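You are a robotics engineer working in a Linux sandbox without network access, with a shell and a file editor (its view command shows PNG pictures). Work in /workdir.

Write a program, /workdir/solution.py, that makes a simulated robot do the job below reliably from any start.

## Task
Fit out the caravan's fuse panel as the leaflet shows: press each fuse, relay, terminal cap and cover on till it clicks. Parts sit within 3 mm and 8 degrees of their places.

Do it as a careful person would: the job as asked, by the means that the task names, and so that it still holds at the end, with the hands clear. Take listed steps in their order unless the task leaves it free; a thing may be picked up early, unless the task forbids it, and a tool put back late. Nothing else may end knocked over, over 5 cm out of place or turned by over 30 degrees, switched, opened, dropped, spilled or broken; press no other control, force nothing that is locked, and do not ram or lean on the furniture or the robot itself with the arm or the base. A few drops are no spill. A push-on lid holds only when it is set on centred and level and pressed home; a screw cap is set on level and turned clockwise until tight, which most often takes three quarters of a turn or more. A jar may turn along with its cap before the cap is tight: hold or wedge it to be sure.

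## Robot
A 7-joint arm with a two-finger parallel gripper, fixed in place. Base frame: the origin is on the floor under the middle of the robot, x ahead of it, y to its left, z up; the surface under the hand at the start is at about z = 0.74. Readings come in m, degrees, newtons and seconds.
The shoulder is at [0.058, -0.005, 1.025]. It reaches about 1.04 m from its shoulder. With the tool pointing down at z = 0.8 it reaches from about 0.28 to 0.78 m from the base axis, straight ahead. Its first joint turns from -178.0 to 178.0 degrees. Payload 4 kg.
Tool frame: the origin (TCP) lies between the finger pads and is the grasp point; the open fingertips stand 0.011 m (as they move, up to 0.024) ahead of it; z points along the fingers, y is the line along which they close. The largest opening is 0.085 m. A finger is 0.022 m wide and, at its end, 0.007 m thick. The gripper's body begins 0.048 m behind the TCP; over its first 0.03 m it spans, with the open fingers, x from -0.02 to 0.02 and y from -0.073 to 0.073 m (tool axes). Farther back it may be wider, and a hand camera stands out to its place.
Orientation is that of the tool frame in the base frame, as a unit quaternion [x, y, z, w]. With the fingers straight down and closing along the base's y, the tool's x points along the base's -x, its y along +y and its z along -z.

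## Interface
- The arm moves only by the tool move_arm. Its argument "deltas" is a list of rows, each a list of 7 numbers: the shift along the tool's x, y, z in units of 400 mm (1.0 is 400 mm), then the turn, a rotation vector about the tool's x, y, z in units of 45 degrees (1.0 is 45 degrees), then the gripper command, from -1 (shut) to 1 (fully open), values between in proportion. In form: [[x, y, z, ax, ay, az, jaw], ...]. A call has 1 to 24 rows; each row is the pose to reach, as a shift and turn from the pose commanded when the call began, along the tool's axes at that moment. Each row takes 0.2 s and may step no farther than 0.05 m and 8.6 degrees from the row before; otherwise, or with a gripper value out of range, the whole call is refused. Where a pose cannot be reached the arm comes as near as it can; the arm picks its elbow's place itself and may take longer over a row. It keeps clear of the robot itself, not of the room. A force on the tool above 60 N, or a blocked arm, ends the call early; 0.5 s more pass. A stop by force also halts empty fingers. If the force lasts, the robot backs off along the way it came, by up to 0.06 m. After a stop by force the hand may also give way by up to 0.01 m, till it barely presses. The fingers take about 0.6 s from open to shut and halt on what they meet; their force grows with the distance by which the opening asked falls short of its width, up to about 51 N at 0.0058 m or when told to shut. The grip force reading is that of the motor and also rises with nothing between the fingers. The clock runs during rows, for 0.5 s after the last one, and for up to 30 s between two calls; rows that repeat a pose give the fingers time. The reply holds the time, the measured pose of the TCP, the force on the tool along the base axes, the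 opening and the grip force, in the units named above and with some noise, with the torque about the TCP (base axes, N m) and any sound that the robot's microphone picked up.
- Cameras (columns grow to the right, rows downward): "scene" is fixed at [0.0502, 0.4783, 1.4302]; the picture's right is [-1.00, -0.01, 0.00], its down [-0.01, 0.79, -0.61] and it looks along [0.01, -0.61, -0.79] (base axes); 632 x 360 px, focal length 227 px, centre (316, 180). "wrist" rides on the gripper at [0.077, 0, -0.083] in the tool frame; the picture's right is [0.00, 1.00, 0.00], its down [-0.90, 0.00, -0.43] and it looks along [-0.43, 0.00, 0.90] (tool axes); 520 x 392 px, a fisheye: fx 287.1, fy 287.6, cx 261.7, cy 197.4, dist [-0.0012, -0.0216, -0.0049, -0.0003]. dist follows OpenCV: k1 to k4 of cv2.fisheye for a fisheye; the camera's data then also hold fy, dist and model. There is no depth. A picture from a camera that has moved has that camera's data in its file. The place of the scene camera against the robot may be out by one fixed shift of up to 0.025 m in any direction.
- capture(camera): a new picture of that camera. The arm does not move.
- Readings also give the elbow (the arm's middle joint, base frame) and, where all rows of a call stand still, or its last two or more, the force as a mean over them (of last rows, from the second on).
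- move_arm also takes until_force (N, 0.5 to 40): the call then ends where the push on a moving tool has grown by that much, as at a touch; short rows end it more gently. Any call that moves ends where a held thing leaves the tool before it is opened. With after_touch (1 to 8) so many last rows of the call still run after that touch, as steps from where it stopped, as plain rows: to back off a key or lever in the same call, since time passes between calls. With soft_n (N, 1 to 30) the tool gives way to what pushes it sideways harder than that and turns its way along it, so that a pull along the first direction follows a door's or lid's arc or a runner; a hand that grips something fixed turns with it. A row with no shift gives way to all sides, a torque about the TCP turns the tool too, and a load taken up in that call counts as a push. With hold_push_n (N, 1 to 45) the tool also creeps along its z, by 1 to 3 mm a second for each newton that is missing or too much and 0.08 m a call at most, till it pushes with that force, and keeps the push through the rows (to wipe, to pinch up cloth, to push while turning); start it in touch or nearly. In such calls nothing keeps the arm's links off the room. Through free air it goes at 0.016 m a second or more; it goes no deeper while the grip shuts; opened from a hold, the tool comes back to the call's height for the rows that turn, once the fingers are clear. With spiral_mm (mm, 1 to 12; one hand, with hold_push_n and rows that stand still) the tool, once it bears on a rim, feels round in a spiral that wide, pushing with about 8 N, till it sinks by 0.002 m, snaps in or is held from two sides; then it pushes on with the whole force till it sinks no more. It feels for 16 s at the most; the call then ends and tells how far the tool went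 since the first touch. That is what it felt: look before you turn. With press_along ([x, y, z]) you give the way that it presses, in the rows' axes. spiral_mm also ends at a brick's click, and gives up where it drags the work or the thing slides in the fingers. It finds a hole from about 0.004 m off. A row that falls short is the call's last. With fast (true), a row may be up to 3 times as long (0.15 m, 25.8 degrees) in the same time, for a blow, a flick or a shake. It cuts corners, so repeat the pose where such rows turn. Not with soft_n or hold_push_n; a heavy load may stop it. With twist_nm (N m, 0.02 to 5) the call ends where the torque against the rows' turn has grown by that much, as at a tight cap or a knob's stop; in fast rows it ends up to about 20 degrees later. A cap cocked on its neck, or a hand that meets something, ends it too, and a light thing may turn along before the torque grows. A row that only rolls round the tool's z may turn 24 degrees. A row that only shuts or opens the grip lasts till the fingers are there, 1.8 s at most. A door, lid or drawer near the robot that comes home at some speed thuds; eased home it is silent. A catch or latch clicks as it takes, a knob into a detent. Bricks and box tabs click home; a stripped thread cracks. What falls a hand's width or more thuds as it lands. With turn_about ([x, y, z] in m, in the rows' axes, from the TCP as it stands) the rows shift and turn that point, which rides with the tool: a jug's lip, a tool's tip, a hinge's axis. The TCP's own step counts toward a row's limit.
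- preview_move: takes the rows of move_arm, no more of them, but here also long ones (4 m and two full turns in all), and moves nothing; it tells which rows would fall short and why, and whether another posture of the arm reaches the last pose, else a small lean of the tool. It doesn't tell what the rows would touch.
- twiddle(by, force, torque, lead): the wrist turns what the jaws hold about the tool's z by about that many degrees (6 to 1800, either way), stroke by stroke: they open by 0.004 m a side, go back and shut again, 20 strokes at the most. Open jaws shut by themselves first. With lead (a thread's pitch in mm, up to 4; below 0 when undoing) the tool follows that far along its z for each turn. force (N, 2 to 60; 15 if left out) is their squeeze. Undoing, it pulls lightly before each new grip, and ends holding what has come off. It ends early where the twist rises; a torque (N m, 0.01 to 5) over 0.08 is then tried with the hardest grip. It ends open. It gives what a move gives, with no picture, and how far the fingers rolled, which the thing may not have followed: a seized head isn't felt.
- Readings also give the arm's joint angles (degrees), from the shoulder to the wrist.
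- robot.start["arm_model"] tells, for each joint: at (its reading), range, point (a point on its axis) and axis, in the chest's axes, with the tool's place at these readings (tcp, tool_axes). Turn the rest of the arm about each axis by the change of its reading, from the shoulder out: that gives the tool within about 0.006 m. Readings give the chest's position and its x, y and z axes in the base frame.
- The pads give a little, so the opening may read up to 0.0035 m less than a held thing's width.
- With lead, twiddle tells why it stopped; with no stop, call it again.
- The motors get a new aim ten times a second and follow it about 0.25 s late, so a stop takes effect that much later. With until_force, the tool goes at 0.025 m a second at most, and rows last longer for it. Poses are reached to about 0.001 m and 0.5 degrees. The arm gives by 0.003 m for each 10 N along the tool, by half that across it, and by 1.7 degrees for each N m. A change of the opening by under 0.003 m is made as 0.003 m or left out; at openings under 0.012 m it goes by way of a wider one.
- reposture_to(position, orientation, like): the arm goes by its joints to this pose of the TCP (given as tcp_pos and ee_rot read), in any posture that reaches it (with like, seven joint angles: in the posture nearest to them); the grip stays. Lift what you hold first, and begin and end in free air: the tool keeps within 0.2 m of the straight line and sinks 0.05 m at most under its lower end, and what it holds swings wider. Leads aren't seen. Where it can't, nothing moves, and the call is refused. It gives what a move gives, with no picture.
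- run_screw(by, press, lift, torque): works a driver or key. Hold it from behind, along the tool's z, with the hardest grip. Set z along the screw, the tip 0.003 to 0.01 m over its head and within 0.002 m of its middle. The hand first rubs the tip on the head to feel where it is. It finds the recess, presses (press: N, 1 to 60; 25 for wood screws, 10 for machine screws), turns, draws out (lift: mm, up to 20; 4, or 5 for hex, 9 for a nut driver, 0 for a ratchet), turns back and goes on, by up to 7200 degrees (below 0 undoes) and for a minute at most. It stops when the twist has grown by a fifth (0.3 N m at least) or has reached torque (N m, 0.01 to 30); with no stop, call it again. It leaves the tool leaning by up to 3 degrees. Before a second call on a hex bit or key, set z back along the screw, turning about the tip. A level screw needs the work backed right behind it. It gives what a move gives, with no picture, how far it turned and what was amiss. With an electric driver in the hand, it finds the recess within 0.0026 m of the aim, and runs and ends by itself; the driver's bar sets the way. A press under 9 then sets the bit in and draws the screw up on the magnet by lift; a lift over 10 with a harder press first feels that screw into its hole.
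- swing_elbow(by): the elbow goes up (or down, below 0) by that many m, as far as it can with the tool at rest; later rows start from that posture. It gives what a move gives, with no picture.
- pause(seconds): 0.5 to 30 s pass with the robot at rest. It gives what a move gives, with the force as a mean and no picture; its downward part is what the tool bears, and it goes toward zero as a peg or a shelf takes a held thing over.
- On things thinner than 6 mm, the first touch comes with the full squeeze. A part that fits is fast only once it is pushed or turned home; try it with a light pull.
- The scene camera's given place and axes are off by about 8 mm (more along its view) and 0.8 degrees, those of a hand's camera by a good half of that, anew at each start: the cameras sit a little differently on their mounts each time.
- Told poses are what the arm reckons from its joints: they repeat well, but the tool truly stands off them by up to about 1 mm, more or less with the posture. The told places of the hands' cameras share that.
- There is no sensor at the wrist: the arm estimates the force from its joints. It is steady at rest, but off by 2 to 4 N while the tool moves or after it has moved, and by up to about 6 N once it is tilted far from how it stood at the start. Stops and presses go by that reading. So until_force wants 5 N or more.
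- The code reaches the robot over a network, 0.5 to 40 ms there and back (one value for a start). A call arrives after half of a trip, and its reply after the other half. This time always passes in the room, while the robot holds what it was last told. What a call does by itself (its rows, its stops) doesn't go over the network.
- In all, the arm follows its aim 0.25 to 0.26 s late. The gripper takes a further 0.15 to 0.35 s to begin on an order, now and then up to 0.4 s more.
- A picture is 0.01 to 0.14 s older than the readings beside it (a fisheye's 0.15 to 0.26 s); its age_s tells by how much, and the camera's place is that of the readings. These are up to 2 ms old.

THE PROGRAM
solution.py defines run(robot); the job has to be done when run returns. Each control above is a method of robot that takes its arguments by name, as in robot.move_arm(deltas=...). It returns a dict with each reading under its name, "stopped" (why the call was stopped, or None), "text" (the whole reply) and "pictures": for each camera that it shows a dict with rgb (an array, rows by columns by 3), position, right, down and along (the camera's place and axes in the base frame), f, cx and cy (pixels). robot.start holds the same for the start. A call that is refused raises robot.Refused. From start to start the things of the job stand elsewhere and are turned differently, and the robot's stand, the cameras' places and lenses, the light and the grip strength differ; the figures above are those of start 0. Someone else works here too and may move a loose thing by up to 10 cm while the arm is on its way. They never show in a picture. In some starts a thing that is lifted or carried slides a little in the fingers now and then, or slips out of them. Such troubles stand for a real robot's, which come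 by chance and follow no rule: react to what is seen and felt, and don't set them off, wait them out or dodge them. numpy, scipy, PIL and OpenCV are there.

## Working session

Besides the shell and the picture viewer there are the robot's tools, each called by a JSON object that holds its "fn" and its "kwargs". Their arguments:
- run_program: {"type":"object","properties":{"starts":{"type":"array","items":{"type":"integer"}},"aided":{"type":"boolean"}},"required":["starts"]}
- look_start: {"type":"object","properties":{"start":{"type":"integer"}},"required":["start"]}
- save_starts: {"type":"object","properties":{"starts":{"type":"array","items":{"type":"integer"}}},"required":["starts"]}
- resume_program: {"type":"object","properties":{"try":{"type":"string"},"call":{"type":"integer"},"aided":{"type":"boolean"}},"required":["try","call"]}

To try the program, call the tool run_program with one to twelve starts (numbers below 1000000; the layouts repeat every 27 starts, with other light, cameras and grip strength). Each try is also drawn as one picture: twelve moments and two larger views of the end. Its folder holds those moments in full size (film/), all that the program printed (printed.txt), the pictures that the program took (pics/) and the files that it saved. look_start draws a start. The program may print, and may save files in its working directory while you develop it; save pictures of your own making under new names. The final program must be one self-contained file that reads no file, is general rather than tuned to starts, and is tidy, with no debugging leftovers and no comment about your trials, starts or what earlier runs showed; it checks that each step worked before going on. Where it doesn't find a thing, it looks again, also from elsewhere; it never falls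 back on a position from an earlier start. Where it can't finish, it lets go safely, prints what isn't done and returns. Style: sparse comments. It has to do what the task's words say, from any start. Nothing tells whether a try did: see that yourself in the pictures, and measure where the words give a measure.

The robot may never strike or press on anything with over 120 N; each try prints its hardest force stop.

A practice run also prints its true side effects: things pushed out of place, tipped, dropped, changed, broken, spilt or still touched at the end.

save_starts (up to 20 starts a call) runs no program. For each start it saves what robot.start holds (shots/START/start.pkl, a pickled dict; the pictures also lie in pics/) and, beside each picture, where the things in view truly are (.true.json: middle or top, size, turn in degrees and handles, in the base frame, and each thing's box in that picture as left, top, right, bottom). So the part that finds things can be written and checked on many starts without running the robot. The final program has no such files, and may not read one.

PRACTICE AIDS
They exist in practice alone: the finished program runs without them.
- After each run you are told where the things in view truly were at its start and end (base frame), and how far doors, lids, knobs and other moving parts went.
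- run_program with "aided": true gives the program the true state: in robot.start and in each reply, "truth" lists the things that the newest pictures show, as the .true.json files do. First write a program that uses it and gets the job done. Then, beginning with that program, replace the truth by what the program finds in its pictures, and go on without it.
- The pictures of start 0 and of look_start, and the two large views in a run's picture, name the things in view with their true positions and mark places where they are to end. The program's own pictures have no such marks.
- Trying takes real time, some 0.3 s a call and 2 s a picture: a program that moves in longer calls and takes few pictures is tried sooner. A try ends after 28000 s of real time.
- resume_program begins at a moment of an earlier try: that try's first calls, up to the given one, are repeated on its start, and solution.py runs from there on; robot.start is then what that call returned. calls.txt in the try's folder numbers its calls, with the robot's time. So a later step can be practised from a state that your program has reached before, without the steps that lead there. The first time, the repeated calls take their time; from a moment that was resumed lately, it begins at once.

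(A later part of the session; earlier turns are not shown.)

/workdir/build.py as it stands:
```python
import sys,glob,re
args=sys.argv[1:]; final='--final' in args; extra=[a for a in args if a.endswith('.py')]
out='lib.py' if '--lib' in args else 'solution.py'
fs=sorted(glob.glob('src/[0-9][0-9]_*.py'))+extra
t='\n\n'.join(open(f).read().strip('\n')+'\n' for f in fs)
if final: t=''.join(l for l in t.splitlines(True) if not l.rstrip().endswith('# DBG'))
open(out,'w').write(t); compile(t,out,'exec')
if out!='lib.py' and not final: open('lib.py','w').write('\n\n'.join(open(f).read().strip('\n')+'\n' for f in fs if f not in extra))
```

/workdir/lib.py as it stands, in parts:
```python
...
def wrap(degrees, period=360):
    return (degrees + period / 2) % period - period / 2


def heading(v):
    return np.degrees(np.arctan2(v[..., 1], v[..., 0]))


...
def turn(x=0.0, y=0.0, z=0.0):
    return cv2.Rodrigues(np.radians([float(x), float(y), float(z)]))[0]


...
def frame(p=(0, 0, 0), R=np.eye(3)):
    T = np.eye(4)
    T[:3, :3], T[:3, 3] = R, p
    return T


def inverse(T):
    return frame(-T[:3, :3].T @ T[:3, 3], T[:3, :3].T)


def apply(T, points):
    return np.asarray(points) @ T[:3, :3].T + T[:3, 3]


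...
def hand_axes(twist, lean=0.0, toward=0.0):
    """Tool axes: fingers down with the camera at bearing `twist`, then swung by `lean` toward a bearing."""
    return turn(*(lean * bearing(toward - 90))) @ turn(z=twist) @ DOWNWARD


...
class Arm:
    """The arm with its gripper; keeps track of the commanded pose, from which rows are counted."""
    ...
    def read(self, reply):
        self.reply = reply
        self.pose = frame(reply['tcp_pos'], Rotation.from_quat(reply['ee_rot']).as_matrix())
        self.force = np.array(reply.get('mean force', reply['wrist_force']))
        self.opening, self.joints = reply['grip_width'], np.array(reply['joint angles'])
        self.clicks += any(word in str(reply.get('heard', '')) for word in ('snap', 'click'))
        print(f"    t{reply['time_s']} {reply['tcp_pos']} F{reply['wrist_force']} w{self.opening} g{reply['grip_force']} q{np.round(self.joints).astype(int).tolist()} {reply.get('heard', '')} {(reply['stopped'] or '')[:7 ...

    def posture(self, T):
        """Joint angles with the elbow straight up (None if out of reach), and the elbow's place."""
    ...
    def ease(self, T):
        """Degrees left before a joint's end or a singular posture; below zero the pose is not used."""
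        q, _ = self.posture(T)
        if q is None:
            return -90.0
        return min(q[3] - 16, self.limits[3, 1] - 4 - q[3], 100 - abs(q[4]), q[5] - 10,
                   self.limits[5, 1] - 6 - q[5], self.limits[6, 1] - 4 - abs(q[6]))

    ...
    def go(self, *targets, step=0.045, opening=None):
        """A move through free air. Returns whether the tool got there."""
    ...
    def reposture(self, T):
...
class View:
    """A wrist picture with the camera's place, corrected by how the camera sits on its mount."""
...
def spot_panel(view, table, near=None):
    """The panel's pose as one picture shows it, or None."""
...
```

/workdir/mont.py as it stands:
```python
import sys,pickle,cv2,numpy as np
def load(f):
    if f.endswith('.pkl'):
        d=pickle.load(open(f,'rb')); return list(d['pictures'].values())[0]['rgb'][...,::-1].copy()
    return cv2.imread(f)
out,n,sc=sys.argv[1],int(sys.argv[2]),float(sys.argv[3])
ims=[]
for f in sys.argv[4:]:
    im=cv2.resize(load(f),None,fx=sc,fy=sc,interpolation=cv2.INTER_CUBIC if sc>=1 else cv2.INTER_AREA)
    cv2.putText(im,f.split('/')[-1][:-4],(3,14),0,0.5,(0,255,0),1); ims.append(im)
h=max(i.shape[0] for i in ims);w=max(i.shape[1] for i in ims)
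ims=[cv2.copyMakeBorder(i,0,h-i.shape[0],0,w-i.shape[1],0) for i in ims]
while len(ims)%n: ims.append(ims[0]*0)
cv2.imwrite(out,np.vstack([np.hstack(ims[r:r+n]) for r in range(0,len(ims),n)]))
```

View /workdir/start0/pics/000_wrist.png

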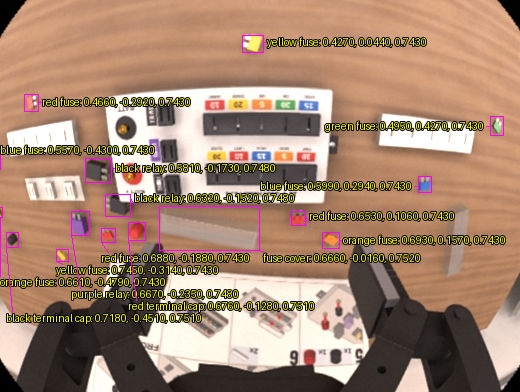

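```bash
cd /workdir && cat runs/013_start0/printed.txt | cut -c1-220 | head -150; python3 mont.py v/a.png 3 1.0 runs/005_start0/m0.pkl runs/005_start0/m3.pkl runs/005_start0/r0.pkl runs/005_start0/r2.pkl runs/005_start0/c0.pkl runs/005_start0/f0.pkl
```

```text
    t0.0 [0.5409, 0.0541, 0.9962] F[0.0, 0.0, 0.0] w0.0851 g0.1 q[-24, 36, -54, 81, 29, 78, 150]  
    t5.3 [0.6359, -0.0751, 0.9279] F[-1.4, 1.3, 0.8] w0.0317 g0.0 q[-9, 42, -3, 66, 2, 72, -4]  
    t7.8 [0.6762, -0.1283, 0.8999] F[-0.2, 1.2, 0.9] w0.0317 g0.1 q[-5, 51, 16, 54, -13, 76, -72]  
    t9.1 [0.6758, -0.1282, 0.7735] F[-0.1, 0.7, 1.8] w0.0317 g0.0 q[-5, 59, 15, 63, -14, 60, -70]  
cap
    t10.7 [0.6753, -0.128, 0.7731] F[-0.3, 0.4, 1.4] w0.0184 g30.0 q[-5, 59, 15, 63, -14, 60, -70]  
    t11.6 [0.6756, -0.1283, 0.8397] F[0.1, 1.5, 0.3] w0.0184 g29.5 q[-5, 54, 16, 60, -14, 68, -70]  
    t13.3 [0.5798, -0.1074, 0.8258] F[0.4, 0.4, 0.9] w0.0184 g29.6 q[-4, 43, 14, 86, -12, 52, -68]  
    t14.3 [0.5802, -0.1077, 0.8224] F[-0.2, -0.1, 0.4] w0.0184 g30.0 q[-4, 44, 14, 86, -12, 52, -68]  
    t15.0 [0.5802, -0.1077, 0.8214] F[-0.2, 0.9, 0.5] w0.0184 g29.6 q[-4, 44, 14, 87, -12, 51, -68]  
    t15.7 [0.58, -0.1077, 0.8203] F[-0.2, 0.8, 0.8] w0.0184 g30.2 q[-4, 44, 14, 87, -12, 51, -68]  
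    t16.5 [0.5801, -0.1077, 0.8181] F[0.0, 0.6, 1.1] w0.0184 g29.8 q[-4, 44, 14, 87, -12, 51, -68]  
    t17.2 [0.58, -0.1075, 0.8172] F[-0.1, 1.0, 0.9] w0.0184 g30.4 q[-4, 44, 14, 87, -12, 51, -68]  
    t17.9 [0.5801, -0.1075, 0.8151] F[0.1, 1.5, 0.6] w0.0184 g29.9 q[-4, 44, 14, 87, -13, 50, -68]  
    t18.6 [0.5797, -0.1077, 0.8137] F[0.2, 1.7, 1.0] w0.0184 g29.8 q[-4, 44, 14, 87, -13, 50, -68]  
    t19.3 [0.5801, -0.1076, 0.8124] F[0.0, 1.7, 1.2] w0.0184 g30.0 q[-4, 44, 14, 87, -13, 50, -68]  
    t20.0 [0.5799, -0.1076, 0.8108] F[-0.4, 2.2, 1.0] w0.0184 g29.4 q[-4, 44, 14, 87, -13, 50, -68]  
    t20.8 [0.5797, -0.109, 0.809] F[-0.8, 2.0, 0.6] w0.0184 g29.6 q[-4, 45, 14, 87, -13, 50, -68]  
    t21.5 [0.5798, -0.1079, 0.8081] F[-0.2, 2.4, 1.0] w0.0184 g29.3 q[-4, 45, 14, 87, -13, 50, -68]  
    t22.2 [0.58, -0.1082, 0.8063] F[0.1, 2.3, 1.5] w0.0184 g30.2 q[-4, 45, 14, 87, -13, 49, -68]  
    t22.9 [0.5799, -0.1082, 0.8052] F[0.1, 1.8, 1.1] w0.0184 g29.9 q[-4, 45, 14, 87, -13, 49, -68]  
    t23.6 [0.58, -0.1082, 0.8037] F[-0.4, 1.5, 0.7] w0.0184 g29.7 q[-4, 45, 14, 87, -13, 49, -68]  
    t24.3 [0.5803, -0.1082, 0.8023] F[-0.1, 1.3, 2.1] w0.0184 g30.0 q[-4, 45, 14, 87, -13, 49, -68]  
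    t25.0 [0.5803, -0.1082, 0.8023] F[-0.6, 1.4, 4.2] w0.0184 g29.6 q[-4, 45, 14, 87, -13, 49, -68]  
    t25.7 [0.5805, -0.1082, 0.8022] F[-1.1, 1.6, 5.9] w0.0184 g29.9 q[-4, 45, 14, 87, -13, 49, -68]  
    t26.4 [0.5805, -0.1081, 0.8022] F[-1.1, 1.7, 8.9] w0.0184 g29.7 q[-4, 45, 14, 88, -13, 49, -68]  
    t27.2 [0.5805, -0.1081, 0.8021] F[-1.7, 1.9, 10.9] w0.0184 g29.8 q[-4, 45, 14, 88, -13, 49, -68]  
    t27.9 [0.5805, -0.108, 0.8021] F[-2.3, 2.0, 12.6] w0.0184 g29.6 q[-4, 45, 14, 88, -13, 49, -68]  
    t28.6 [0.5805, -0.108, 0.802] F[-3.5, 2.2, 16.0] w0.0184 g30.0 q[-4, 45, 14, 88, -13, 48, -68]  
    t29.3 [0.5802, -0.1078, 0.8011] F[-4.7, 2.6, 16.2] w0.0184 g30.0 q[-4, 45, 14, 88, -13, 48, -68] snap 
    t30.3 [0.5803, -0.1078, 0.8011] F[-0.2, 1.2, 0.3] w0.0184 g29.7 q[-4, 45, 14, 88, -13, 49, -68]  
    t31.4 [0.5802, -0.1078, 0.801] F[-0.4, 1.1, 0.0] w0.0347 g0.1 q[-4, 45, 14, 88, -13, 49, -68]  
    t32.4 [0.5792, -0.1075, 0.8511] F[-0.2, 0.6, 0.0] w0.0347 g0.0 q[-3, 41, 15, 85, -12, 55, -69]  
relay
    t35.8 [0.6727, -0.2356, 0.7994] F[0.2, 1.3, 1.0] w0.0347 g0.0 q[-23, 61, -4, 52, 4, 67, 13]  
    t36.7 [0.6717, -0.2353, 0.7681] F[-0.1, 1.2, 1.3] w0.0347 g0.0 q[-23, 63, -4, 54, 4, 63, 13]  
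    t38.3 [0.6719, -0.2352, 0.7688] F[0.2, 1.6, 1.6] w0.0227 g29.3 q[-23, 63, -4, 54, 4, 64, 13]  
    t39.2 [0.6728, -0.2355, 0.85] F[-0.4, 0.3, 0.0] w0.0227 g29.2 q[-23, 58, -4, 49, 4, 73, 13]  
    t42.5 [0.4001, -0.1011, 0.8417] F[-0.7, 1.0, 1.4] w0.0179 g0.0 q[-41, 28, -32, 120, 25, 38, 82]  stopped in row 13: the held thing left the tool; the commanded pose is
    ended early: 0]]
stopped in row 13: the held thing left the tool; the commanded pose is now the measured one
    missed by [ -1.1   0.1 -61.7] [-0.1 -0.2 -0. ]
    t43.4 [0.3993, -0.0992, 0.7675] F[1.1, 0.4, 0.6] w0.0179 g0.0 q[-33, 38, -23, 123, 34, 25, 73]  
    t44.5 [0.3993, -0.0996, 0.7677] F[0.5, 1.6, 0.3] w0.036 g0.1 q[-33, 37, -23, 123, 34, 25, 73]  
    t47.6 [0.4004, -0.0997, 0.8199] F[0.1, 0.7, 0.9] w0.036 g0.0 q[29, 44, 69, 123, -54, 53, -17]  
    t49.9 [0.4003, -0.0833, 0.8025] F[0.2, 2.7, 1.0] w0.036 g0.1 q[77, 98, 82, 117, -40, 52, -74]  
    t51.0 [0.4, -0.0829, 0.7615] F[0.9, 2.0, 0.5] w0.036 g0.2 q[77, 102, 78, 115, -44, 52, -77]  
    t52.3 [0.3999, -0.0831, 0.7623] F[1.1, 1.6, 0.2] w0.0 g38.1 q[77, 102, 78, 115, -44, 52, -77]  
    t53.5 [0.3996, -0.0837, 0.8626] F[1.0, 2.0, 0.6] w0.0 g37.8 q[77, 92, 88, 119, -35, 53, -69]  
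seat [ 0.55       -0.06623901  0.80837448]
    t56.9 [0.5503, -0.0662, 0.8587] F[-0.2, 0.1, 2.1] w0.0 g37.8 q[8, 52, 55, 88, -59, 86, -29]  
    t57.6 [0.5496, -0.0661, 0.8226] F[0.8, 0.1, 1.1] w0.0 g38.0 q[7, 56, 54, 89, -62, 84, -26]  
    t58.7 [0.5499, -0.0659, 0.8205] F[0.3, 0.7, 1.4] w0.0 g38.0 q[7, 56, 54, 90, -62, 84, -26]  
    t59.4 [0.5499, -0.0662, 0.8191] F[-0.3, 0.4, 0.8] w0.0 g38.6 q[7, 56, 54, 90, -62, 83, -26]  
    t60.1 [0.5501, -0.0661, 0.8171] F[-0.2, 0.0, 1.2] w0.0 g37.9 q[7, 56, 54, 90, -62, 83, -26]  
    t60.8 [0.5501, -0.0661, 0.8166] F[-0.1, 0.2, 1.0] w0.0 g38.4 q[7, 56, 54, 90, -62, 83, -26]  
    t61.5 [0.5502, -0.0662, 0.8144] F[-0.6, 0.1, 1.7] w0.0 g38.9 q[7, 56, 54, 90, -63, 83, -26]  
    t62.2 [0.5501, -0.0663, 0.8132] F[-0.3, 0.0, 1.8] w0.0 g38.6 q[7, 57, 54, 90, -63, 83, -26]  
    t63.0 [0.5502, -0.0663, 0.8111] F[0.2, 0.6, 2.0] w0.0 g38.0 q[7, 57, 54, 90, -63, 83, -26]  
    t63.7 [0.55, -0.0664, 0.8099] F[0.3, 0.8, 1.9] w0.0 g38.1 q[7, 57, 53, 90, -63, 83, -26]  
    t64.4 [0.5501, -0.0663, 0.8087] F[0.1, 1.1, 2.1] w0.0 g37.7 q[7, 57, 53, 90, -63, 82, -26]  
    t65.1 [0.55, -0.0662, 0.8061] F[0.2, -0.2, 1.0] w0.0 g39.1 q[7, 57, 53, 90, -63, 82, -26]  
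    t65.8 [0.5499, -0.0663, 0.8054] F[0.2, -0.1, 0.7] w0.0 g37.8 q[7, 57, 53, 90, -63, 82, -25]  
    t66.5 [0.55, -0.0663, 0.8041] F[-0.6, -0.5, 0.9] w0.0 g38.6 q[7, 57, 53, 90, -63, 82, -25]  
    t67.2 [0.5501, -0.0654, 0.8027] F[-0.4, -0.4, 0.9] w0.0 g38.3 q[7, 58, 53, 90, -63, 82, -25]  
    t68.0 [0.55, -0.0653, 0.8027] F[-1.5, -0.1, 4.4] w0.0 g38.2 q[7, 58, 53, 90, -63, 82, -25]  
    t68.7 [0.55, -0.0653, 0.8027] F[-1.9, 0.0, 6.3] w0.0 g38.7 q[7, 58, 53, 90, -63, 82, -25]  
    t69.4 [0.55, -0.0654, 0.8027] F[-2.9, 0.2, 10.0] w0.0 g38.5 q[7, 58, 53, 90, -63, 82, -25]  
    t70.1 [0.55, -0.0654, 0.8026] F[-3.4, 0.4, 12.0] w0.0 g37.8 q[7, 58, 53, 90, -63, 82, -25]  
    t70.8 [0.5501, -0.0656, 0.8026] F[-4.3, 0.4, 15.5] w0.0 g37.4 q[7, 58, 53, 90, -64, 82, -25]  
    t71.5 [0.5503, -0.0658, 0.8025] F[-4.5, 0.4, 17.2] w0.0 g37.9 q[7, 58, 53, 90, -64, 82, -25]  
    t72.2 [0.5507, -0.0663, 0.8021] F[-5.3, 0.3, 20.6] w0.0 g38.0 q[6, 58, 52, 90, -64, 82, -25]  
    t72.9 [0.5506, -0.0664, 0.802] F[-4.4, -0.2, 22.8] w0.0 g38.1 q[6, 58, 52, 90, -64, 82, -25]  
    t73.7 [0.5506, -0.0664, 0.802] F[-4.8, -0.1, 24.4] w0.0 g37.9 q[6, 58, 52, 90, -64, 82, -25]  
    t74.7 [0.5503, -0.0662, 0.8021] F[0.7, -1.9, 2.7] w0.0 g38.0 q[7, 57, 53, 90, -63, 82, -25]  
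    t75.8 [0.5498, -0.0654, 0.8015] F[0.2, 0.6, 1.0] w0.0347 g0.1 q[7, 57, 52, 90, -63, 81, -25]  
    t76.7 [0.5501, -0.0652, 0.8521] F[0.3, 1.0, 1.6] w0.0347 g0.0 q[8, 53, 55, 88, -60, 86, -29]  
cover
    t78.8 [0.6664, -0.0147, 0.8101] F[0.4, 0.6, 0.7] w0.0461 g0.0 q[25, 66, 65, 69, -58, 78, -67]  
    t79.8 [0.6661, -0.0157, 0.7754] F[0.6, 1.8, 0.4] w0.0461 g0.0 q[25, 68, 63, 70, -59, 74, -66]  
    t80.7 [0.6663, -0.0162, 0.7744] F[0.3, 1.8, 0.0] w0.0307 g19.2 q[25, 68, 63, 70, -59, 74, -66]  
    t81.8 [0.6656, -0.0156, 0.8505] F[0.3, 0.7, -0.6] w0.0307 g19.1 q[25, 63, 66, 67, -55, 81, -68]  
    t83.4 [0.5794, 0.0557, 0.8168] F[-0.1, 1.5, 1.5] w0.0307 g19.3 q[40, 58, 65, 90, -56, 69, -54]  
    t84.4 [0.5798, 0.0563, 0.8146] F[-0.3, 1.1, 1.0] w0.0307 g19.1 q[40, 58, 65, 90, -56, 69, -54]  
    t85.1 [0.58, 0.0562, 0.8134] F[0.1, 1.1, 0.9] w0.0307 g19.2 q[40, 58, 65, 90, -56, 69, -54]  
    t85.8 [0.5801, 0.0564, 0.8108] F[0.5, 1.6, 1.0] w0.0307 g18.6 q[40, 58, 65, 90, -56, 68, -54]  
    t86.5 [0.5802, 0.0563, 0.8098] F[0.3, 1.8, 1.3] w0.0307 g19.3 q[40, 59, 65, 90, -56, 68, -54]  
    t87.3 [0.5801, 0.0562, 0.8086] F[0.0, 1.5, 1.3] w0.0307 g18.7 q[40, 59, 65, 90, -56, 68, -54]  
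    t88.0 [0.5801, 0.0561, 0.8068] F[-0.8, 0.6, 1.2] w0.0307 g19.0 q[40, 59, 65, 90, -56, 68, -54]  
    t88.7 [0.5799, 0.0561, 0.8051] F[-0.5, 0.8, 1.0] w0.0307 g19.2 q[40, 59, 64, 90, -56, 68, -53]  
    t89.4 [0.5799, 0.056, 0.804] F[0.1, 0.2, 0.4] w0.0307 g19.0 q[40, 59, 64, 90, -57, 68, -53]  
    t90.1 [0.5802, 0.056, 0.8037] F[0.6, -0.1, 2.4] w0.0307 g19.5 q[40, 59, 64, 90, -57, 68, -53]  
    t90.8 [0.5804, 0.056, 0.8036] F[-0.1, -0.1, 5.0] w0.0307 g19.4 q[40, 59, 64, 90, -57, 68, -54]  
    t91.5 [0.5807, 0.0561, 0.8034] F[-1.2, -0.1, 8.9] w0.0307 g19.1 q[40, 59, 64, 90, -57, 68, -54]  
    t92.2 [0.5807, 0.056, 0.8033] F[-2.0, -0.1, 10.7] w0.0307 g19.9 q[40, 59, 64, 90, -57, 68, -53]  
    t93.0 [0.5807, 0.056, 0.8033] F[-1.0, 0.0, 13.9] w0.0307 g18.8 q[40, 59, 64, 90, -57, 68, -53]  
    t93.7 [0.5807, 0.056, 0.8032] F[-1.7, 0.0, 15.6] w0.0307 g19.2 q[40, 59, 64, 90, -57, 68, -53]  
    t94.4 [0.5807, 0.0559, 0.8031] F[-2.7, -0.1, 19.2] w0.0307 g19.8 q[40, 59, 64, 90, -57, 68, -53]  
    t95.1 [0.5807, 0.0559, 0.8031] F[-3.4, -0.1, 21.2] w0.0307 g19.1 q[40, 59, 64, 91, -57, 68, -53]  
    t95.8 [0.5807, 0.0558, 0.8025] F[-4.3, -0.2, 23.6] w0.0307 g20.0 q[40, 59, 64, 91, -57, 67, -53]  
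    t96.5 [0.5807, 0.0559, 0.8018] F[-4.3, -0.3, 23.5] w0.0307 g19.7 q[40, 59, 64, 91, -57, 67, -53]  
    t97.2 [0.5803, 0.0556, 0.7995] F[-4.3, 0.6, 23.4] w0.0307 g19.5 q[40, 59, 64, 91, -57, 67, -53] snap 
    t98.2 [0.5803, 0.0556, 0.7993] F[1.1, 0.5, 2.1] w0.0307 g18.9 q[40, 59, 64, 91, -57, 67, -53]  
    t99.4 [0.58, 0.0557, 0.7991] F[0.5, 0.9, 1.2] w0.0461 g0.1 q[40, 59, 64, 91, -57, 67, -53]  
    t100.3 [0.5801, 0.0564, 0.8498] F[1.0, 0.1, 0.3] w0.0461 g0.0 q[41, 55, 67, 88, -53, 72, -55]  
    t103.5 [0.5504, 0.0006, 0.8793] F[1.4, 1.4, 1.3] w0.0851 g0.1 q[33, 36, 50, 105, -40, 47, 36]  
    t104.9 [0.55, 0.0005, 0.9999] F[-0.2, 1.3, 1.3] w0.0851 g0.0 q[33, 34, 56, 82, -28, 79, 24]  
short
    t107.3 [0.7002, 0.0001, 1.0739] F[-0.3, 1.0, 0.8] w0.0851 g0.0 q[3, 58, 45, 8, -41, 116, 3]  
    ended early: 0]]
    missed by [-1.498e+02 -1.000e-01  7.610e+01] [-0.2  0.   0.3]
time_s: 107.3
tcp_pos: [0.7002, 0.0001, 1.0739]
ee_rot: [1.0, -0.003, 0.0, 0.002]
wrist_force: [-0.3, 1.0, 0.8]
ft_torque: [-0.24, 0.1, 0.06]
grip_width: 0.0851
grip_force: 0.0
joint angles: [3.1, 57.6, 44.7, 8.1, -41.3, 116.5, 3.1]
elbow: [0.4169, 0.012, 1.247]
out of reach, approached as far as the arm can: row 5 (row 5: joint 6 at its end (1 is at the shoulder); short by 0.042 m and 0.0 degrees)
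joints allow a turn about the tool's z of: [180.0, -170.0]
chest position: [-0.0, -0.0, 1.0248]
chest axes: [[1.0, 0.0, 0.0], [0.0, 1.0, 0.0], [0.0, 0.0, 1.0]]
```

View /workdir/v/a.png

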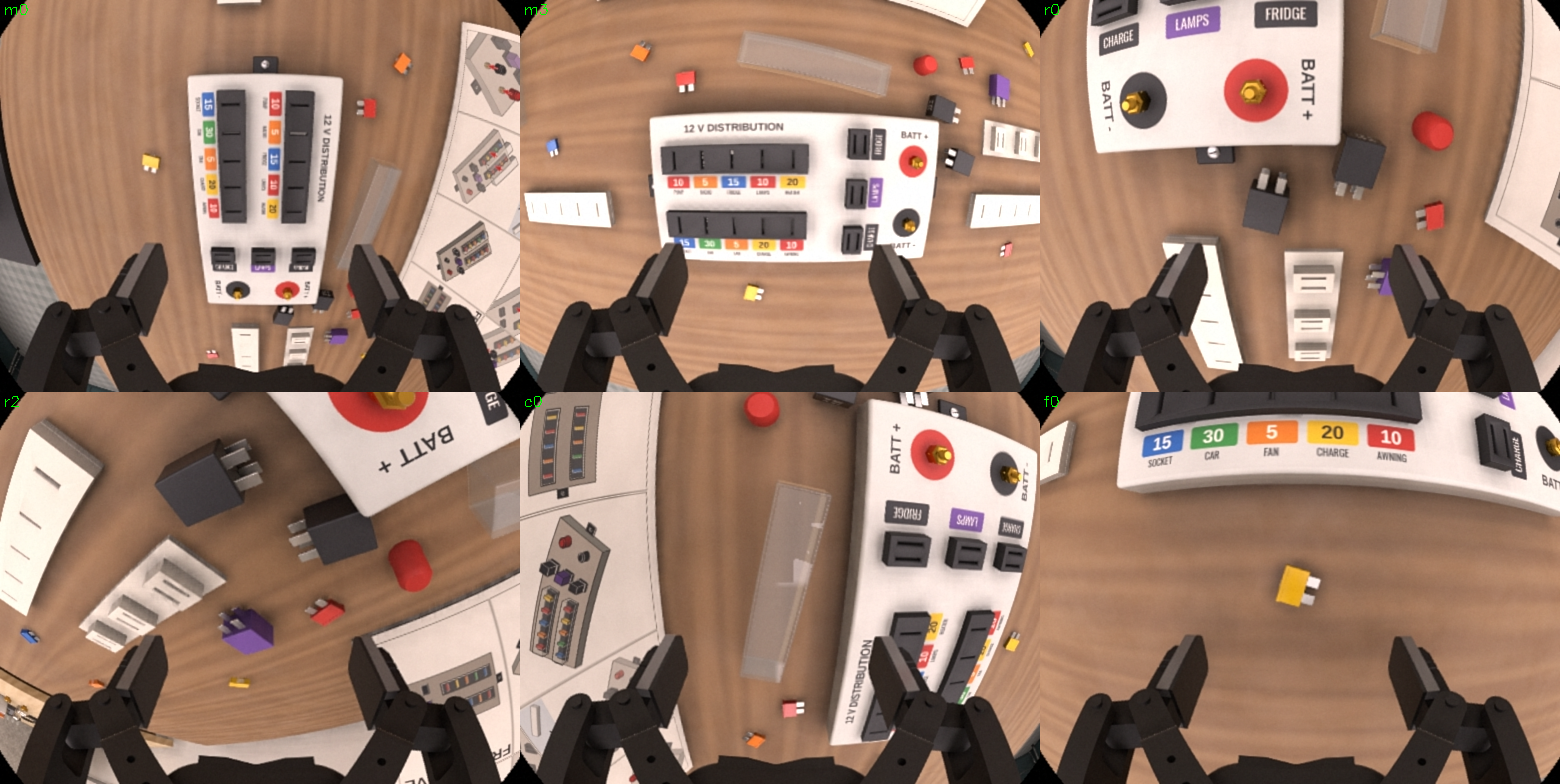

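```bash
cd /workdir && python3 build.py --lib && cat > e1.py <<'EOF'
from lib import *
import io,contextlib,json,glob
class R: pass
r=R(); r.start=pickle.load(open('shots/0/start.pkl','rb'))
a=Arm(r); print(a.limits.tolist(),a.shoulder,a.upper_arm,a.forearm,a.hand)
for rr in (0.33,0.38,0.43,0.5,0.6,0.7):
    print('r',rr)
    for t in (-150,-135,-120,-105,-90,-75,-60,-45,-30,0):
        T=frame([rr,0,0.762],hand_axes(t,65,t)); q,e=a.posture(T)
        print('  ',t,None if q is None else np.round(q).astype(int).tolist(),round(a.ease(T)))
EOF
python3 e1.py; cat lst.py; python3 - <<'EOF'
import json,glob
for s in range(27):
    for f in glob.glob(f'/workdir/shots/{s}/*.true.json')+glob.glob(f'/workdir/shots/{s}/pics/*.true.json'):
        d=json.load(open(f))
        if s==0: print(f, str(d)[:900])
EOF
```

```text
    t0.0 [0.5409, 0.0541, 0.9962] F[0.0, 0.0, 0.0] w0.0851 g0.1 q[-24, 36, -54, 81, 29, 78, 150]  
[[-175.0, 175.0], [-126.0, 126.0], [-175.0, 175.0], [2.0, 145.0], [-175.0, 175.0], [-117.0, 117.0], [-175.0, 175.0]] [0.06   0.     1.0248] 0.4207644399999999 0.31433701 0.3094999999999999
r 0.33
   -150 [15, 69, 0, 85, 13, 90, -174] -3
   -135 [23, 68, 0, 90, 20, 86, -172] -1
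   -120 [31, 66, 0, 97, 27, 80, -172] -1
   -105 [38, 65, 0, 105, 34, 73, -174] -3
   -90 [46, 64, 0, 114, 43, 66, -179] -8
   -75 [54, 65, 0, 124, 55, 60, 173] -2
   -60 [62, 67, 0, 134, 69, 55, 158] 7
   -45 [70, 74, 0, 144, 87, 55, 137] -3
   -30 [79, 88, 0, 154, 105, 63, 110] -13
   0 [-180, 145, 0, 168, -180, 67, 0] -80
r 0.38
   -150 [14, 73, 0, 73, 15, 99, -171] 0
   -135 [21, 71, 0, 79, 22, 93, -168] 3
   -120 [28, 68, 0, 87, 29, 86, -167] 4
   -105 [35, 66, 0, 97, 37, 78, -169] 2
   -90 [41, 65, 0, 107, 46, 71, -173] -2
   -75 [48, 64, 0, 118, 58, 64, 178] -7
   -60 [54, 66, 0, 129, 74, 60, 164] 7
   -45 [58, 71, 0, 141, 93, 62, 144] 0
   -30 [61, 84, 0, 152, 110, 75, 122] -11
   0 [0, 130, 0, 166, 0, 178, 0] -67
r 0.43
   -150 [13, 77, 0, 59, 16, 107, -168] 3
   -135 [19, 74, 0, 67, 24, 100, -164] 7
   -120 [25, 71, 0, 77, 31, 92, -163] 8
   -105 [31, 68, 0, 88, 39, 83, -164] 7
   -90 [37, 66, 0, 99, 49, 74, -168] 3
   -75 [42, 64, 0, 111, 61, 67, -176] -5
   -60 [47, 65, 0, 124, 77, 63, 171] 0
   -45 [49, 68, 0, 136, 97, 66, 153] 3
   -30 [48, 78, 0, 147, 116, 81, 136] -16
   0 [0, 106, 0, 161, -180, 153, -180] -80
r 0.5
   -150 [12, 88, 0, 31, 20, 124, -160] -13
   -135 [17, 82, 0, 45, 27, 113, -156] -2
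   -120 [23, 77, 0, 59, 34, 101, -155] 10
   -105 [28, 72, 0, 73, 42, 90, -155] 16
   -90 [33, 69, 0, 87, 51, 79, -159] 12
   -75 [36, 66, 0, 101, 64, 70, -167] 4
   -60 [39, 64, 0, 114, 80, 65, -179] -8
   -45 [39, 66, 0, 127, 101, 67, 166] -1
   -30 [35, 70, 0, 139, 123, 79, 153] -23
   0 [0, 84, 0, 152, -180, 120, 180] -80
r 0.6
   -150 None -90
   -135 None -90
   -120 [20, 98, 0, 5, 46, 125, -130] -14
   -105 [24, 82, 0, 44, 46, 102, -140] 9
   -90 [27, 75, 0, 65, 54, 87, -145] 24
   -75 [30, 70, 0, 83, 65, 75, -152] 19
   -60 [31, 66, 0, 99, 82, 66, -163] 8
   -45 [30, 64, 0, 113, 104, 64, -177] -6
   -30 [25, 65, 0, 125, 128, 71, 172] -28
   0 [0, 69, 0, 136, -180, 90, 180] -80
r 0.7
   -150 None -90
   -135 None -90
   -120 None -90
   -105 None -90
   -90 [24, 88, 0, 30, 57, 97, -125] 14
   -75 [26, 77, 0, 59, 65, 79, -136] 32
   -60 [26, 71, 0, 79, 80, 67, -147] 20
   -45 [24, 67, 0, 95, 102, 60, -160] -2
   -30 [19, 65, 0, 108, 128, 60, -174] -28
   0 [0, 64, 0, 119, -180, 69, 180] -80
import json,numpy as np,collections
C=collections.defaultdict(list)
for i in range(29):
    th={}
    for c in('scene','wrist'):
        for t in json.load(open(f'shots/{i}/pics/000_{c}.true.json'))['things']:
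            th[(t['name'],tuple(t['centre']))]=t
    print(i,len(th),' | '.join(f"{t['name'][:3]}{t['name'].split()[-1][0]} r{np.hypot(*t['centre'][:2]):.2f} a{np.degrees(np.arctan2(t['centre'][1],t['centre'][0])):.0f}" for t in th.values()))
    for t in th.values(): C[t['name']].append((t['tilt'],tuple(t['size']),tuple(t['foot_top_z']),tuple(k for k in t if k not in('name','centre','size','yaw','tilt','foot_top_z','box'))))
for k,v in C.items(): print(k,collections.Counter(v))
/workdir/shots/0/pics/000_wrist.true.json {'time_s': 0.0, 'things': [{'name': 'red fuse', 'centre': [0.688, -0.188, 0.743], 'size': [0.006, 0.019, 0.019], 'yaw': -164.0, 'tilt': 87, 'foot_top_z': [0.739, 0.746], 'box': [101, 228, 115, 242]}, {'name': 'orange fuse', 'centre': [0.693, 0.157, 0.743], 'size': [0.006, 0.019, 0.019], 'yaw': -31.0, 'tilt': 87, 'foot_top_z': [0.739, 0.746], 'box': [322, 232, 339, 248]}, {'name': 'blue fuse', 'centre': [0.599, 0.294, 0.743], 'size': [0.006, 0.019, 0.019], 'yaw': -170.0, 'tilt': 87, 'foot_top_z': [0.739, 0.746], 'box': [418, 176, 431, 192]}, {'name': 'red fuse', 'centre': [0.653, 0.106, 0.743], 'size': [0.006, 0.019, 0.019], 'yaw': -177.0, 'tilt': 87, 'foot_top_z': [0.739, 0.746], 'box': [291, 211, 305, 225]}, {'name': 'yellow fuse', 'centre': [0.745, -0.314, 0.743], 'size': [0.006, 0.019, 0.019], 'yaw': -52.0, 'tilt': 87, 'foot_top_z': [0.739, 0.746], 'box': [56, 249, 68, 261]}, {'name':
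/workdir/shots/0/pics/000_scene.true.json {'time_s': 0.0, 'things': [{'name': 'red fuse', 'centre': [0.688, -0.188, 0.743], 'size': [0.006, 0.019, 0.019], 'yaw': -164.0, 'tilt': 87, 'foot_top_z': [0.739, 0.746]}, {'name': 'orange fuse', 'centre': [0.693, 0.157, 0.743], 'size': [0.006, 0.019, 0.019], 'yaw': -31.0, 'tilt': 87, 'foot_top_z': [0.739, 0.746], 'box': [120, 229, 128, 236]}, {'name': 'blue fuse', 'centre': [0.599, 0.294, 0.743], 'size': [0.006, 0.019, 0.019], 'yaw': -170.0, 'tilt': 87, 'foot_top_z': [0.739, 0.746], 'box': [125, 272, 134, 280]}, {'name': 'red fuse', 'centre': [0.653, 0.106, 0.743], 'size': [0.006, 0.019, 0.019], 'yaw': -177.0, 'tilt': 87, 'foot_top_z': [0.739, 0.746], 'box': [138, 215, 146, 221]}, {'name': 'yellow fuse', 'centre': [0.745, -0.314, 0.743], 'size': [0.006, 0.019, 0.019], 'yaw': -52.0, 'tilt': 87, 'foot_top_z': [0.739, 0.746]}, {'name': 'blue fuse', 'centre': [0.557, -0.43, 0.743], 'size': [
```

```bash
cd /workdir && cat > x2.py <<'EOF'
def S(a,n):
    time.sleep(0.3); d=a.robot.capture(camera='wrist'); d['T']=a.pose; d['opening']=a.opening; pickle.dump(d,open(n+'.pkl','wb'))
def run(robot):
    a=Arm(robot)
    def P(x,y,z,tw=-90,lean=0): return frame([x,y,z],hand_axes(tw,lean,tw))
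    def sw(by=0.3):
        try:
            a.read(robot.swing_elbow(by=by)); print('swing', a.reply['text'].split('elbow:')[1][:200].replace('\n',' | '))
        except robot.Refused as e: print('refused',e)
    a.reposture(P(0.5,0,0.95,0)); print('roll')
    a.go(P(0.5,0,0.95,90)); a.go(P(0.5,0,0.95,-90)); a.go(P(0.5,0,0.95,0)); print('roll+move')
    a.go(P(0.42,0,0.85,-105)); sw(); print('pitch')
    a.go(P(0.42,0,0.80,-105,65)); print(a.reply['text'])
    a.go(P(0.42,0,0.87,-105,65)); a.go(P(0.55,0.05,0.86,-90,-25)); a.go(P(0.55,0.05,0.86,-90,0)); print('far')
    a.go(P(0.65,-0.3,0.85,60)); sw(); a.go(P(0.42,0,0.82,-105)); sw(); sw(0.01); sw(-0.02); sw()
    a.go(P(0.42,0,0.85,140)); a.go(P(0.42,0,0.85,-105)); sw()
    a.go(P(0.36,0,0.82,-105)); a.go(P(0.36,0,0.80,-105,65)); a.go(P(0.36,0,0.80,-75,65)); a.go(P(0.36,0,0.80,-50,65));  a.go(P(0.36,0,0.85,-90,0))
    a.go(P(0.36,0,0.85,0,0)); sw(); a.go(P(0.62,0.0,0.90,0,0)); a.go(P(0.62,0.0,0.90,0,65)); a.go(P(0.62,0.0,0.90,0,0))
EOF
python3 build.py x2.py
```

```text
(no output)
```

{"fn": "run_program", "kwargs": {"starts": [0]}}

```text
start 0: the program ran to its end; ended at 113 s after 38 calls; force stops 0; side effects: none; picture: runs/014_start0/film.png
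truly, at the start (base frame, m): red fuse middle [0.688, -0.188, 0.743], turned -164.0 degrees; orange fuse middle [0.693, 0.157, 0.743], turned -31.0 degrees; blue fuse middle [0.599, 0.294, 0.743], turned -170.0 degrees; red fuse middle [0.653, 0.106, 0.743], turned -177.0 degrees; yellow fuse middle [0.745, -0.314, 0.743], turned -52.0 degrees; blue fuse middle [0.557, -0.43, 0.743], turned 55.0 degrees; green fuse middle [0.495, 0.427, 0.743], turned 151.0 degrees; orange fuse middle [0.661, -0.479, 0.743], turned -16.0 degrees; yellow fuse middle [0.427, 0.044, 0.743], turned -107.0 degrees; red fuse middle [0.466, -0.292, 0.743], turned 98.0 degrees; black relay middle [0.581, -0.173, 0.748], turned 75.0 degrees; purple relay middle [0.667, -0.235, 0.748], turned 174.0 degrees; black relay middle [0.632, -0.152, 0.748], turned -103.0 degrees; red terminal cap middle [0.676, -0.128, 0.751], turned 165.0 degrees; black terminal cap middle [0.718, -0.451, 0.751], turned 107.0 degrees; fuse cover middle [0.666, -0.016, 0.752], turned 78.0 degrees
truly, at the end (base frame, m): red fuse middle [0.688, -0.188, 0.743], turned -164.0 degrees; orange fuse middle [0.693, 0.157, 0.743], turned -31.0 degrees; blue fuse middle [0.599, 0.294, 0.743], turned -170.0 degrees; red fuse middle [0.653, 0.106, 0.743], turned -177.0 degrees; yellow fuse middle [0.745, -0.314, 0.743], turned -52.0 degrees; blue fuse middle [0.557, -0.43, 0.743], turned 55.0 degrees; green fuse middle [0.495, 0.427, 0.743], turned 151.0 degrees; orange fuse middle [0.661, -0.479, 0.743], turned -16.0 degrees; yellow fuse middle [0.427, 0.044, 0.743], turned -107.0 degrees; red fuse middle [0.466, -0.292, 0.743], turned 98.0 degrees; black relay middle [0.581, -0.173, 0.748], turned 75.0 degrees; purple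 relay middle [0.667, -0.235, 0.748], turned 174.0 degrees; black relay middle [0.632, -0.152, 0.748], turned -103.0 degrees; red terminal cap middle [0.676, -0.128, 0.751], turned 165.0 degrees; black terminal cap middle [0.718, -0.451, 0.751], turned 107.0 degrees; fuse cover middle [0.666, -0.016, 0.752], turned 78.0 degrees
.8] w0.0851 g0.0 q[-24, 29, -32, 119, 24, 39, 60]  
    t48.7 [0.4203, 0.0002, 0.8499] F[-0.9, 0.7, 0.3] w0.0851 g0.2 q[-34, 33, -48, 118, 35, 44, 105]  
    t54.0 [0.4204, 0.0003, 0.8497] F[1.4, 0.4, 0.9] w0.0851 g0.1 q[2, 24, 4, 119, -2, 37, -47]  
    t56.0 [0.4204, 0.0004, 0.8497] F[-0.4, 1.1, 0.8] w0.0851 g0.0 q[14, 24, 19, 119, -13, 38, -92]  
    t56.8 [0.4206, 0.0004, 0.85] F[-0.4, 1.1, 0.8] w0.0851 g0.1 q[14, 24, 19, 119, -13, 38, -92]  
swing  [0.231, 0.037, 1.4069] | out of reach, approached as far as the arm can: row 1 | chest position: [-0.0, -0.0, 1.0248] | chest axes: [[1.0, 0.0, 0.0], [0.0, 1.0, 0.0], [0.0, 0.0, 1.0]]
    t57.7 [0.3601, 0.0, 0.8196] F[1.8, 0.7, 0.3] w0.0851 g0.0 q[13, 23, 17, 132, -15, 27, -88]  
    t60.0 [0.3604, 0.0005, 0.7994] F[1.5, 1.3, 0.5] w0.0851 g0.0 q[62, 68, 40, 103, 8, 67, -137]  
    t65.3 [0.3604, -0.0, 0.8001] F[0.2, 1.8, -0.3] w0.0851 g0.0 q[36, 58, -9, 112, 49, 75, -1]  
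    t70.7 [0.3598, 0.0, 0.8004] F[1.4, 2.6, 0.5] w0.0851 g0.1 q[20, 70, -41, 121, 68, 99, 154]  
    t71.4 [0.3601, -0.0002, 0.7999] F[1.5, 1.9, 0.4] w0.0851 g0.0 q[20, 70, -42, 121, 69, 100, 161]  
    t72.9 [0.3605, 0.0, 0.7999] F[1.0, 2.1, 1.7] w0.0851 g0.1 q[30, 75, -40, 140, 82, 101, 147]  
    t78.6 [0.3604, -0.0001, 0.8235] F[0.8, 0.9, -0.5] w0.0851 g0.0 q[-12, 65, -81, 144, 83, 99, -7]  
    t83.9 [0.36, -0.0003, 0.8472] F[0.6, 0.2, 0.5] w0.0851 g0.0 q[-50, 53, -87, 130, 65, 68, -141]  
    t85.0 [0.3606, -0.0, 0.8502] F[0.3, 1.4, 0.0] w0.0851 g0.2 q[-52, 51, -84, 128, 60, 64, -157]  
    t88.0 [0.3601, 0.0005, 0.8501] F[-1.2, 0.1, 1.4] w0.0851 g0.0 q[-50, 67, -99, 128, 67, 83, -77]  
    t91.4 [0.3604, 0.0004, 0.8503] F[0.1, 0.7, 1.4] w0.0851 g0.0 q[-24, 21, -29, 128, 18, 34, -19]  
swing  [0.1938, -0.0652, 1.418] | out of reach, approached as far as the arm can: row 1 | chest position: [-0.0, -0.0, 1.0248] | chest axes: [[1.0, 0.0, 0.0], [0.0, 1.0, 0.0], [0.0, 0.0, 1.0]]
    t93.1 [0.62, 0.0008, 0.899] F[-0.7, 1.1, -0.5] w0.0851 g0.0 q[-13, 44, -24, 73, 18, 67, -12]  
    t98.4 [0.6199, 0.0008, 0.9] F[-0.2, 0.8, 1.7] w0.0851 g0.0 q[-35, 38, -52, 113, 85, 29, 113]  
    t103.1 [0.6204, 0.0014, 0.9008] F[-0.8, 0.5, 1.6] w0.0851 g0.0 q[-6, 39, -9, 137, 175, 59, 176]  
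    ended early: 0]]
    missed by [ 0.9 -1.4  0. ] [-0.8 -2.  11.6]
    t108.5 [0.6199, 0.0011, 0.9003] F[0.5, 0.6, 1.5] w0.0851 g0.1 q[-23, 32, -33, 109, 54, 22, 114]  
    t113.3 [0.6199, 0.0003, 0.8996] F[0.4, 0.8, -0.3] w0.0851 g0.0 q[-2, 41, -2, 74, 2, 65, -1]
```

```bash
cd /workdir && cat runs/014_start0/printed.txt | cut -c1-200 | head -42
```

```text
    t0.0 [0.5409, 0.0541, 0.9962] F[0.0, 0.0, 0.0] w0.0851 g0.1 q[-24, 36, -54, 81, 29, 78, 150]  
    t8.2 [0.5002, -0.0, 0.9499] F[0.1, 1.1, 1.0] w0.0851 g0.0 q[0, 23, 0, 96, 0, 61, 0]  
roll
    t10.0 [0.4999, -0.0002, 0.95] F[-0.4, 1.1, 0.7] w0.0851 g0.1 q[-41, 42, -72, 94, 42, 75, 52]  
    t12.8 [0.4999, 0.0005, 0.95] F[0.7, 0.3, 0.0] w0.0851 g0.2 q[40, 33, 63, 98, -31, 69, -59]  
    t14.4 [0.5003, -0.0002, 0.9504] F[-0.7, -0.3, -0.2] w0.0851 g0.0 q[-7, 24, -10, 96, 5, 61, -4]  
roll+move
    t17.8 [0.4199, -0.0001, 0.8495] F[0.0, 0.9, 0.8] w0.0851 g0.1 q[12, 24, 16, 119, -10, 38, -94]  
    t18.6 [0.4201, 0.0001, 0.8499] F[0.2, 0.9, 0.8] w0.0851 g0.0 q[12, 24, 16, 119, -10, 38, -94]  
swing  [0.23, 0.03, 1.4079] | out of reach, approached as far as the arm can: row 1 | chest position: [-0.0, -0.0, 1.0248] | chest axes: [[1.0, 0.0, 0.0], [0.0, 1.0, 0.0], [0.0, 0.0, 1.0]]
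pitch
    t20.9 [0.4196, 0.0005, 0.7996] F[0.7, 2.2, -0.6] w0.0851 g0.1 q[53, 68, 34, 92, 15, 73, -139]  
time_s: 20.9
tcp_pos: [0.4196, 0.0005, 0.7996]
ee_rot: [-0.512, 0.669, -0.329, -0.427]
wrist_force: [0.7, 2.2, -0.6]
ft_torque: [-0.55, 0.39, 0.07]
grip_width: 0.0851
grip_force: 0.1
joint angles: [52.7, 68.2, 34.5, 92.2, 14.6, 72.9, -139.3]
elbow: [0.3031, 0.308, 1.178]
joints allow a turn about the tool's z of: [110.0, -360.0]
chest position: [-0.0, -0.0, 1.0248]
chest axes: [[1.0, 0.0, 0.0], [0.0, 1.0, 0.0], [0.0, 0.0, 1.0]]
    t21.8 [0.4199, -0.0009, 0.8706] F[1.5, 2.2, -1.5] w0.0851 g0.0 q[54, 60, 36, 94, 18, 77, -136]  
    t24.9 [0.5505, 0.0499, 0.8607] F[-0.7, 0.3, 0.8] w0.0851 g0.1 q[-9, 39, 1, 93, -30, 57, -61]  
    t26.2 [0.5498, 0.05, 0.8595] F[0.2, 1.9, 0.8] w0.0851 g0.1 q[15, 36, 15, 93, -11, 52, -86]  
far
    t30.5 [0.6492, -0.3, 0.8489] F[0.7, 1.9, -0.5] w0.0851 g0.0 q[-34, 61, -22, 46, 20, 76, 78]  
    t31.6 [0.6496, -0.3001, 0.8494] F[-0.1, 1.4, -0.8] w0.0851 g0.1 q[-31, 59, -12, 47, 11, 75, 82]  
swing  [0.3661, -0.192, 1.241] | out of reach, approached as far as the arm can: row 1 | chest position: [-0.0, -0.0, 1.0248] | chest axes: [[1.0, 0.0, 0.0], [0.0, 1.0, 0.0], [0.0, 0.0, 1.0]]
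    t36.5 [0.4199, 0.0002, 0.82] F[-0.1, 0.4, 0.9] w0.0851 g0.0 q[22, 29, 30, 122, -26, 34, -79]  
    t37.6 [0.4205, 0.0004, 0.8197] F[-0.1, 1.6, 2.1] w0.0851 g0.1 q[14, 28, 18, 122, -16, 32, -88]  
swing  [0.2561, 0.0411, 1.3948] | out of reach, approached as far as the arm can: row 1 | chest position: [-0.0, -0.0, 1.0248] | chest axes: [[1.0, 0.0, 0.0], [0.0, 1.0, 0.0], [0.0, 0.0, 1.0]]
    t38.5 [0.4203, 0.0005, 0.8196] F[-0.1, 1.6, 2.0] w0.0851 g0.1 q[14, 28, 18, 122, -16, 32, -88]  
swing  [0.2559, 0.042, 1.3949] | chest position: [-0.0, -0.0, 1.0248] | chest axes: [[1.0, 0.0, 0.0], [0.0, 1.0, 0.0], [0.0, 0.0, 1.0]]
    t40.0 [0.4203, 0.0005, 0.8195] F[-0.4, 0.3, 0.0] w0.0851 g0.0 q[29, 32, 41, 122, -35, 38, -70]  
swing  [0.26, 0.105, 1.3801] | chest position: [-0.0, -0.0, 1.0248] | chest axes: [[1.0, 0.0, 0.0], [0.0, 1.0, 0.0], [0.0, 0.0, 1.0]]
    t41.5 [0.4204, 0.0005, 0.8197] F[-0.6, 0.9, 0.5] w0.0851 g0.1 q[16, 28, 22, 122, -19, 33, -85]  
swing  [0.2561, 0.051, 1.393] | out of reach, approached as far as the arm can: row 1 | chest position: [-0.0, -0.0, 1.0248] | chest axes: [[1.0, 0.0, 0.0], [0.0, 1.0, 0.0], [0.0, 0.0, 1.0]]
    t46.8 [0.42, 0.0004, 0.8429] F[0.6, 2.0, 0.8] w0.0851 g0.0 q[-24, 29, -32, 119, 24, 39, 60]  
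    t48.7 [0.4203, 0.0002, 0.8499] F[-0.9, 0.7, 0.3] w0.0851 g0.2 q[-34, 33, -48, 118, 35, 44, 105]  
```

```bash
cd /workdir
cat > e2.py <<'EOF'
from lib import *
import json
d=pickle.load(open('shots/0/start.pkl','rb')); p0=d['pictures']['wrist']
T0=frame(d['tcp_pos'],Rotation.from_quat(d['ee_rot']).as_matrix())
CT=inverse(T0)@frame(p0['position'],np.array([p0['right'],p0['down'],p0['along']]).T)
def fake(T,op):
    C=T@CT; p=dict(p0); p.update(position=C[:3,3],right=C[:3,0],down=C[:3,1],along=C[:3,2]); return View(p,T,op,np.full(6,1e-6))
if __name__=='__main__':
    pts=[];out={}
    for s in range(27):
        d=pickle.load(open(f'shots/{s}/start.pkl','rb')); T=frame(d['tcp_pos'],Rotation.from_quat(d['ee_rot']).as_matrix())
        pan=spot_panel(View(d['pictures']['wrist'],T,0.085,np.zeros(6)),0.74)
        th={}
        for c in('scene','wrist'):
            for t in json.load(open(f'shots/{s}/pics/000_{c}.true.json'))['things']: th[(t['name'],tuple(t['centre']))]=t
        if pan is None: print(s,'none',d['tcp_pos']); continue
        az=heading(pan[:3,3]); P=np.array([t['centre'] for t in th.values()])
        print(s,np.round(d['tcp_pos'],2),'r %.3f az %.1f yaw-az %.1f'%(np.hypot(*pan[:2,3]),az,wrap(heading(pan[:3,0])-az)),len(th),[ (t['name'],np.round(apply(inverse(pan),t['centre']),3).tolist()) for t in th.values() if not any(k in t['name'] for k in('fuse','relay','cap'))])
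        pts.append(P@turn(z=-az).T)
    P=np.concatenate(pts); np.save('v/parts_polar.npy',P); print(P.min(0),P.max(0),np.percentile(heading(P),[0,1,99,100]),np.percentile(np.hypot(P[:,0],P[:,1]),[0,1,99,100]))
EOF
python3 e2.py
```

```text
0 [0.54 0.05 1.  ] r 0.551 az -0.1 yaw-az -90.9 16 []
1 [ 0.53 -0.13  1.02] r 0.609 az -40.6 yaw-az -94.4 16 []
2 [ 0.42 -0.27  1.01] r 0.603 az -35.5 yaw-az -99.5 16 []
3 [0.46 0.05 1.07] r 0.550 az 4.6 yaw-az -94.6 16 []
4 [0.37 0.24 1.1 ] r 0.546 az 0.6 yaw-az -90.6 16 []
5 none [0.1577, -0.439, 1.0086]
6 [0.45 0.09 1.08] r 0.553 az -0.2 yaw-az -89.8 16 []
7 [ 0.46 -0.04  1.05] r 0.559 az -5.2 yaw-az -85.8 16 []
8 [0.54 0.04 1.01] r 0.608 az -34.9 yaw-az -100.1 16 []
9 [0.37 0.27 1.04] r 0.572 az 14.9 yaw-az -104.9 16 []
10 [ 0.46 -0.01  1.08] r 0.550 az -0.0 yaw-az -90.0 16 []
11 none [0.3192, -0.3304, 1.0514]
12 [ 0.49 -0.22  1.01] r 0.555 az 5.1 yaw-az -95.1 16 []
13 [ 0.53 -0.09  1.05] r 0.554 az 5.1 yaw-az -95.1 16 []
14 [0.33 0.32 1.05] r 0.554 az 3.8 yaw-az -91.8 16 []
15 [0.54 0.02 1.  ] r 0.610 az 9.1 yaw-az -99.1 16 []
16 [ 0.26 -0.38  1.06] r 0.604 az -40.3 yaw-az -94.7 16 []
17 [0.49 0.16 1.04] r 0.598 az 24.4 yaw-az -114.4 16 []
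18 [0.44 0.28 1.08] r 0.554 az -6.0 yaw-az -84.0 16 []
19 [ 0.43 -0.28  1.  ] r 0.546 az -5.3 yaw-az -85.7 16 []
20 [ 0.34 -0.31  1.04] r 0.546 az -5.5 yaw-az -85.5 16 []
21 [0.41 0.21 1.09] r 0.551 az 0.1 yaw-az -91.1 16 []
22 [0.48 0.09 1.01] r 0.545 az -4.8 yaw-az -85.2 16 []
23 [0.44 0.14 1.05] r 0.639 az 18.3 yaw-az -108.3 16 []
24 [0.43 0.16 1.1 ] r 0.577 az 14.8 yaw-az -104.8 16 []
25 [0.47 0.1  1.02] r 0.548 az 5.0 yaw-az -95.0 16 []
26 [ 0.23 -0.42  1.05] r 0.600 az -45.2 yaw-az -89.8 16 []
[ 0.25143523 -0.52883583  0.743     ] [0.8980532  0.44842595 0.753     ] [-48.80167562 -45.68883956  40.90079722  44.8342525 ] [0.32802439 0.36995316 0.87533159 0.95397746]
```

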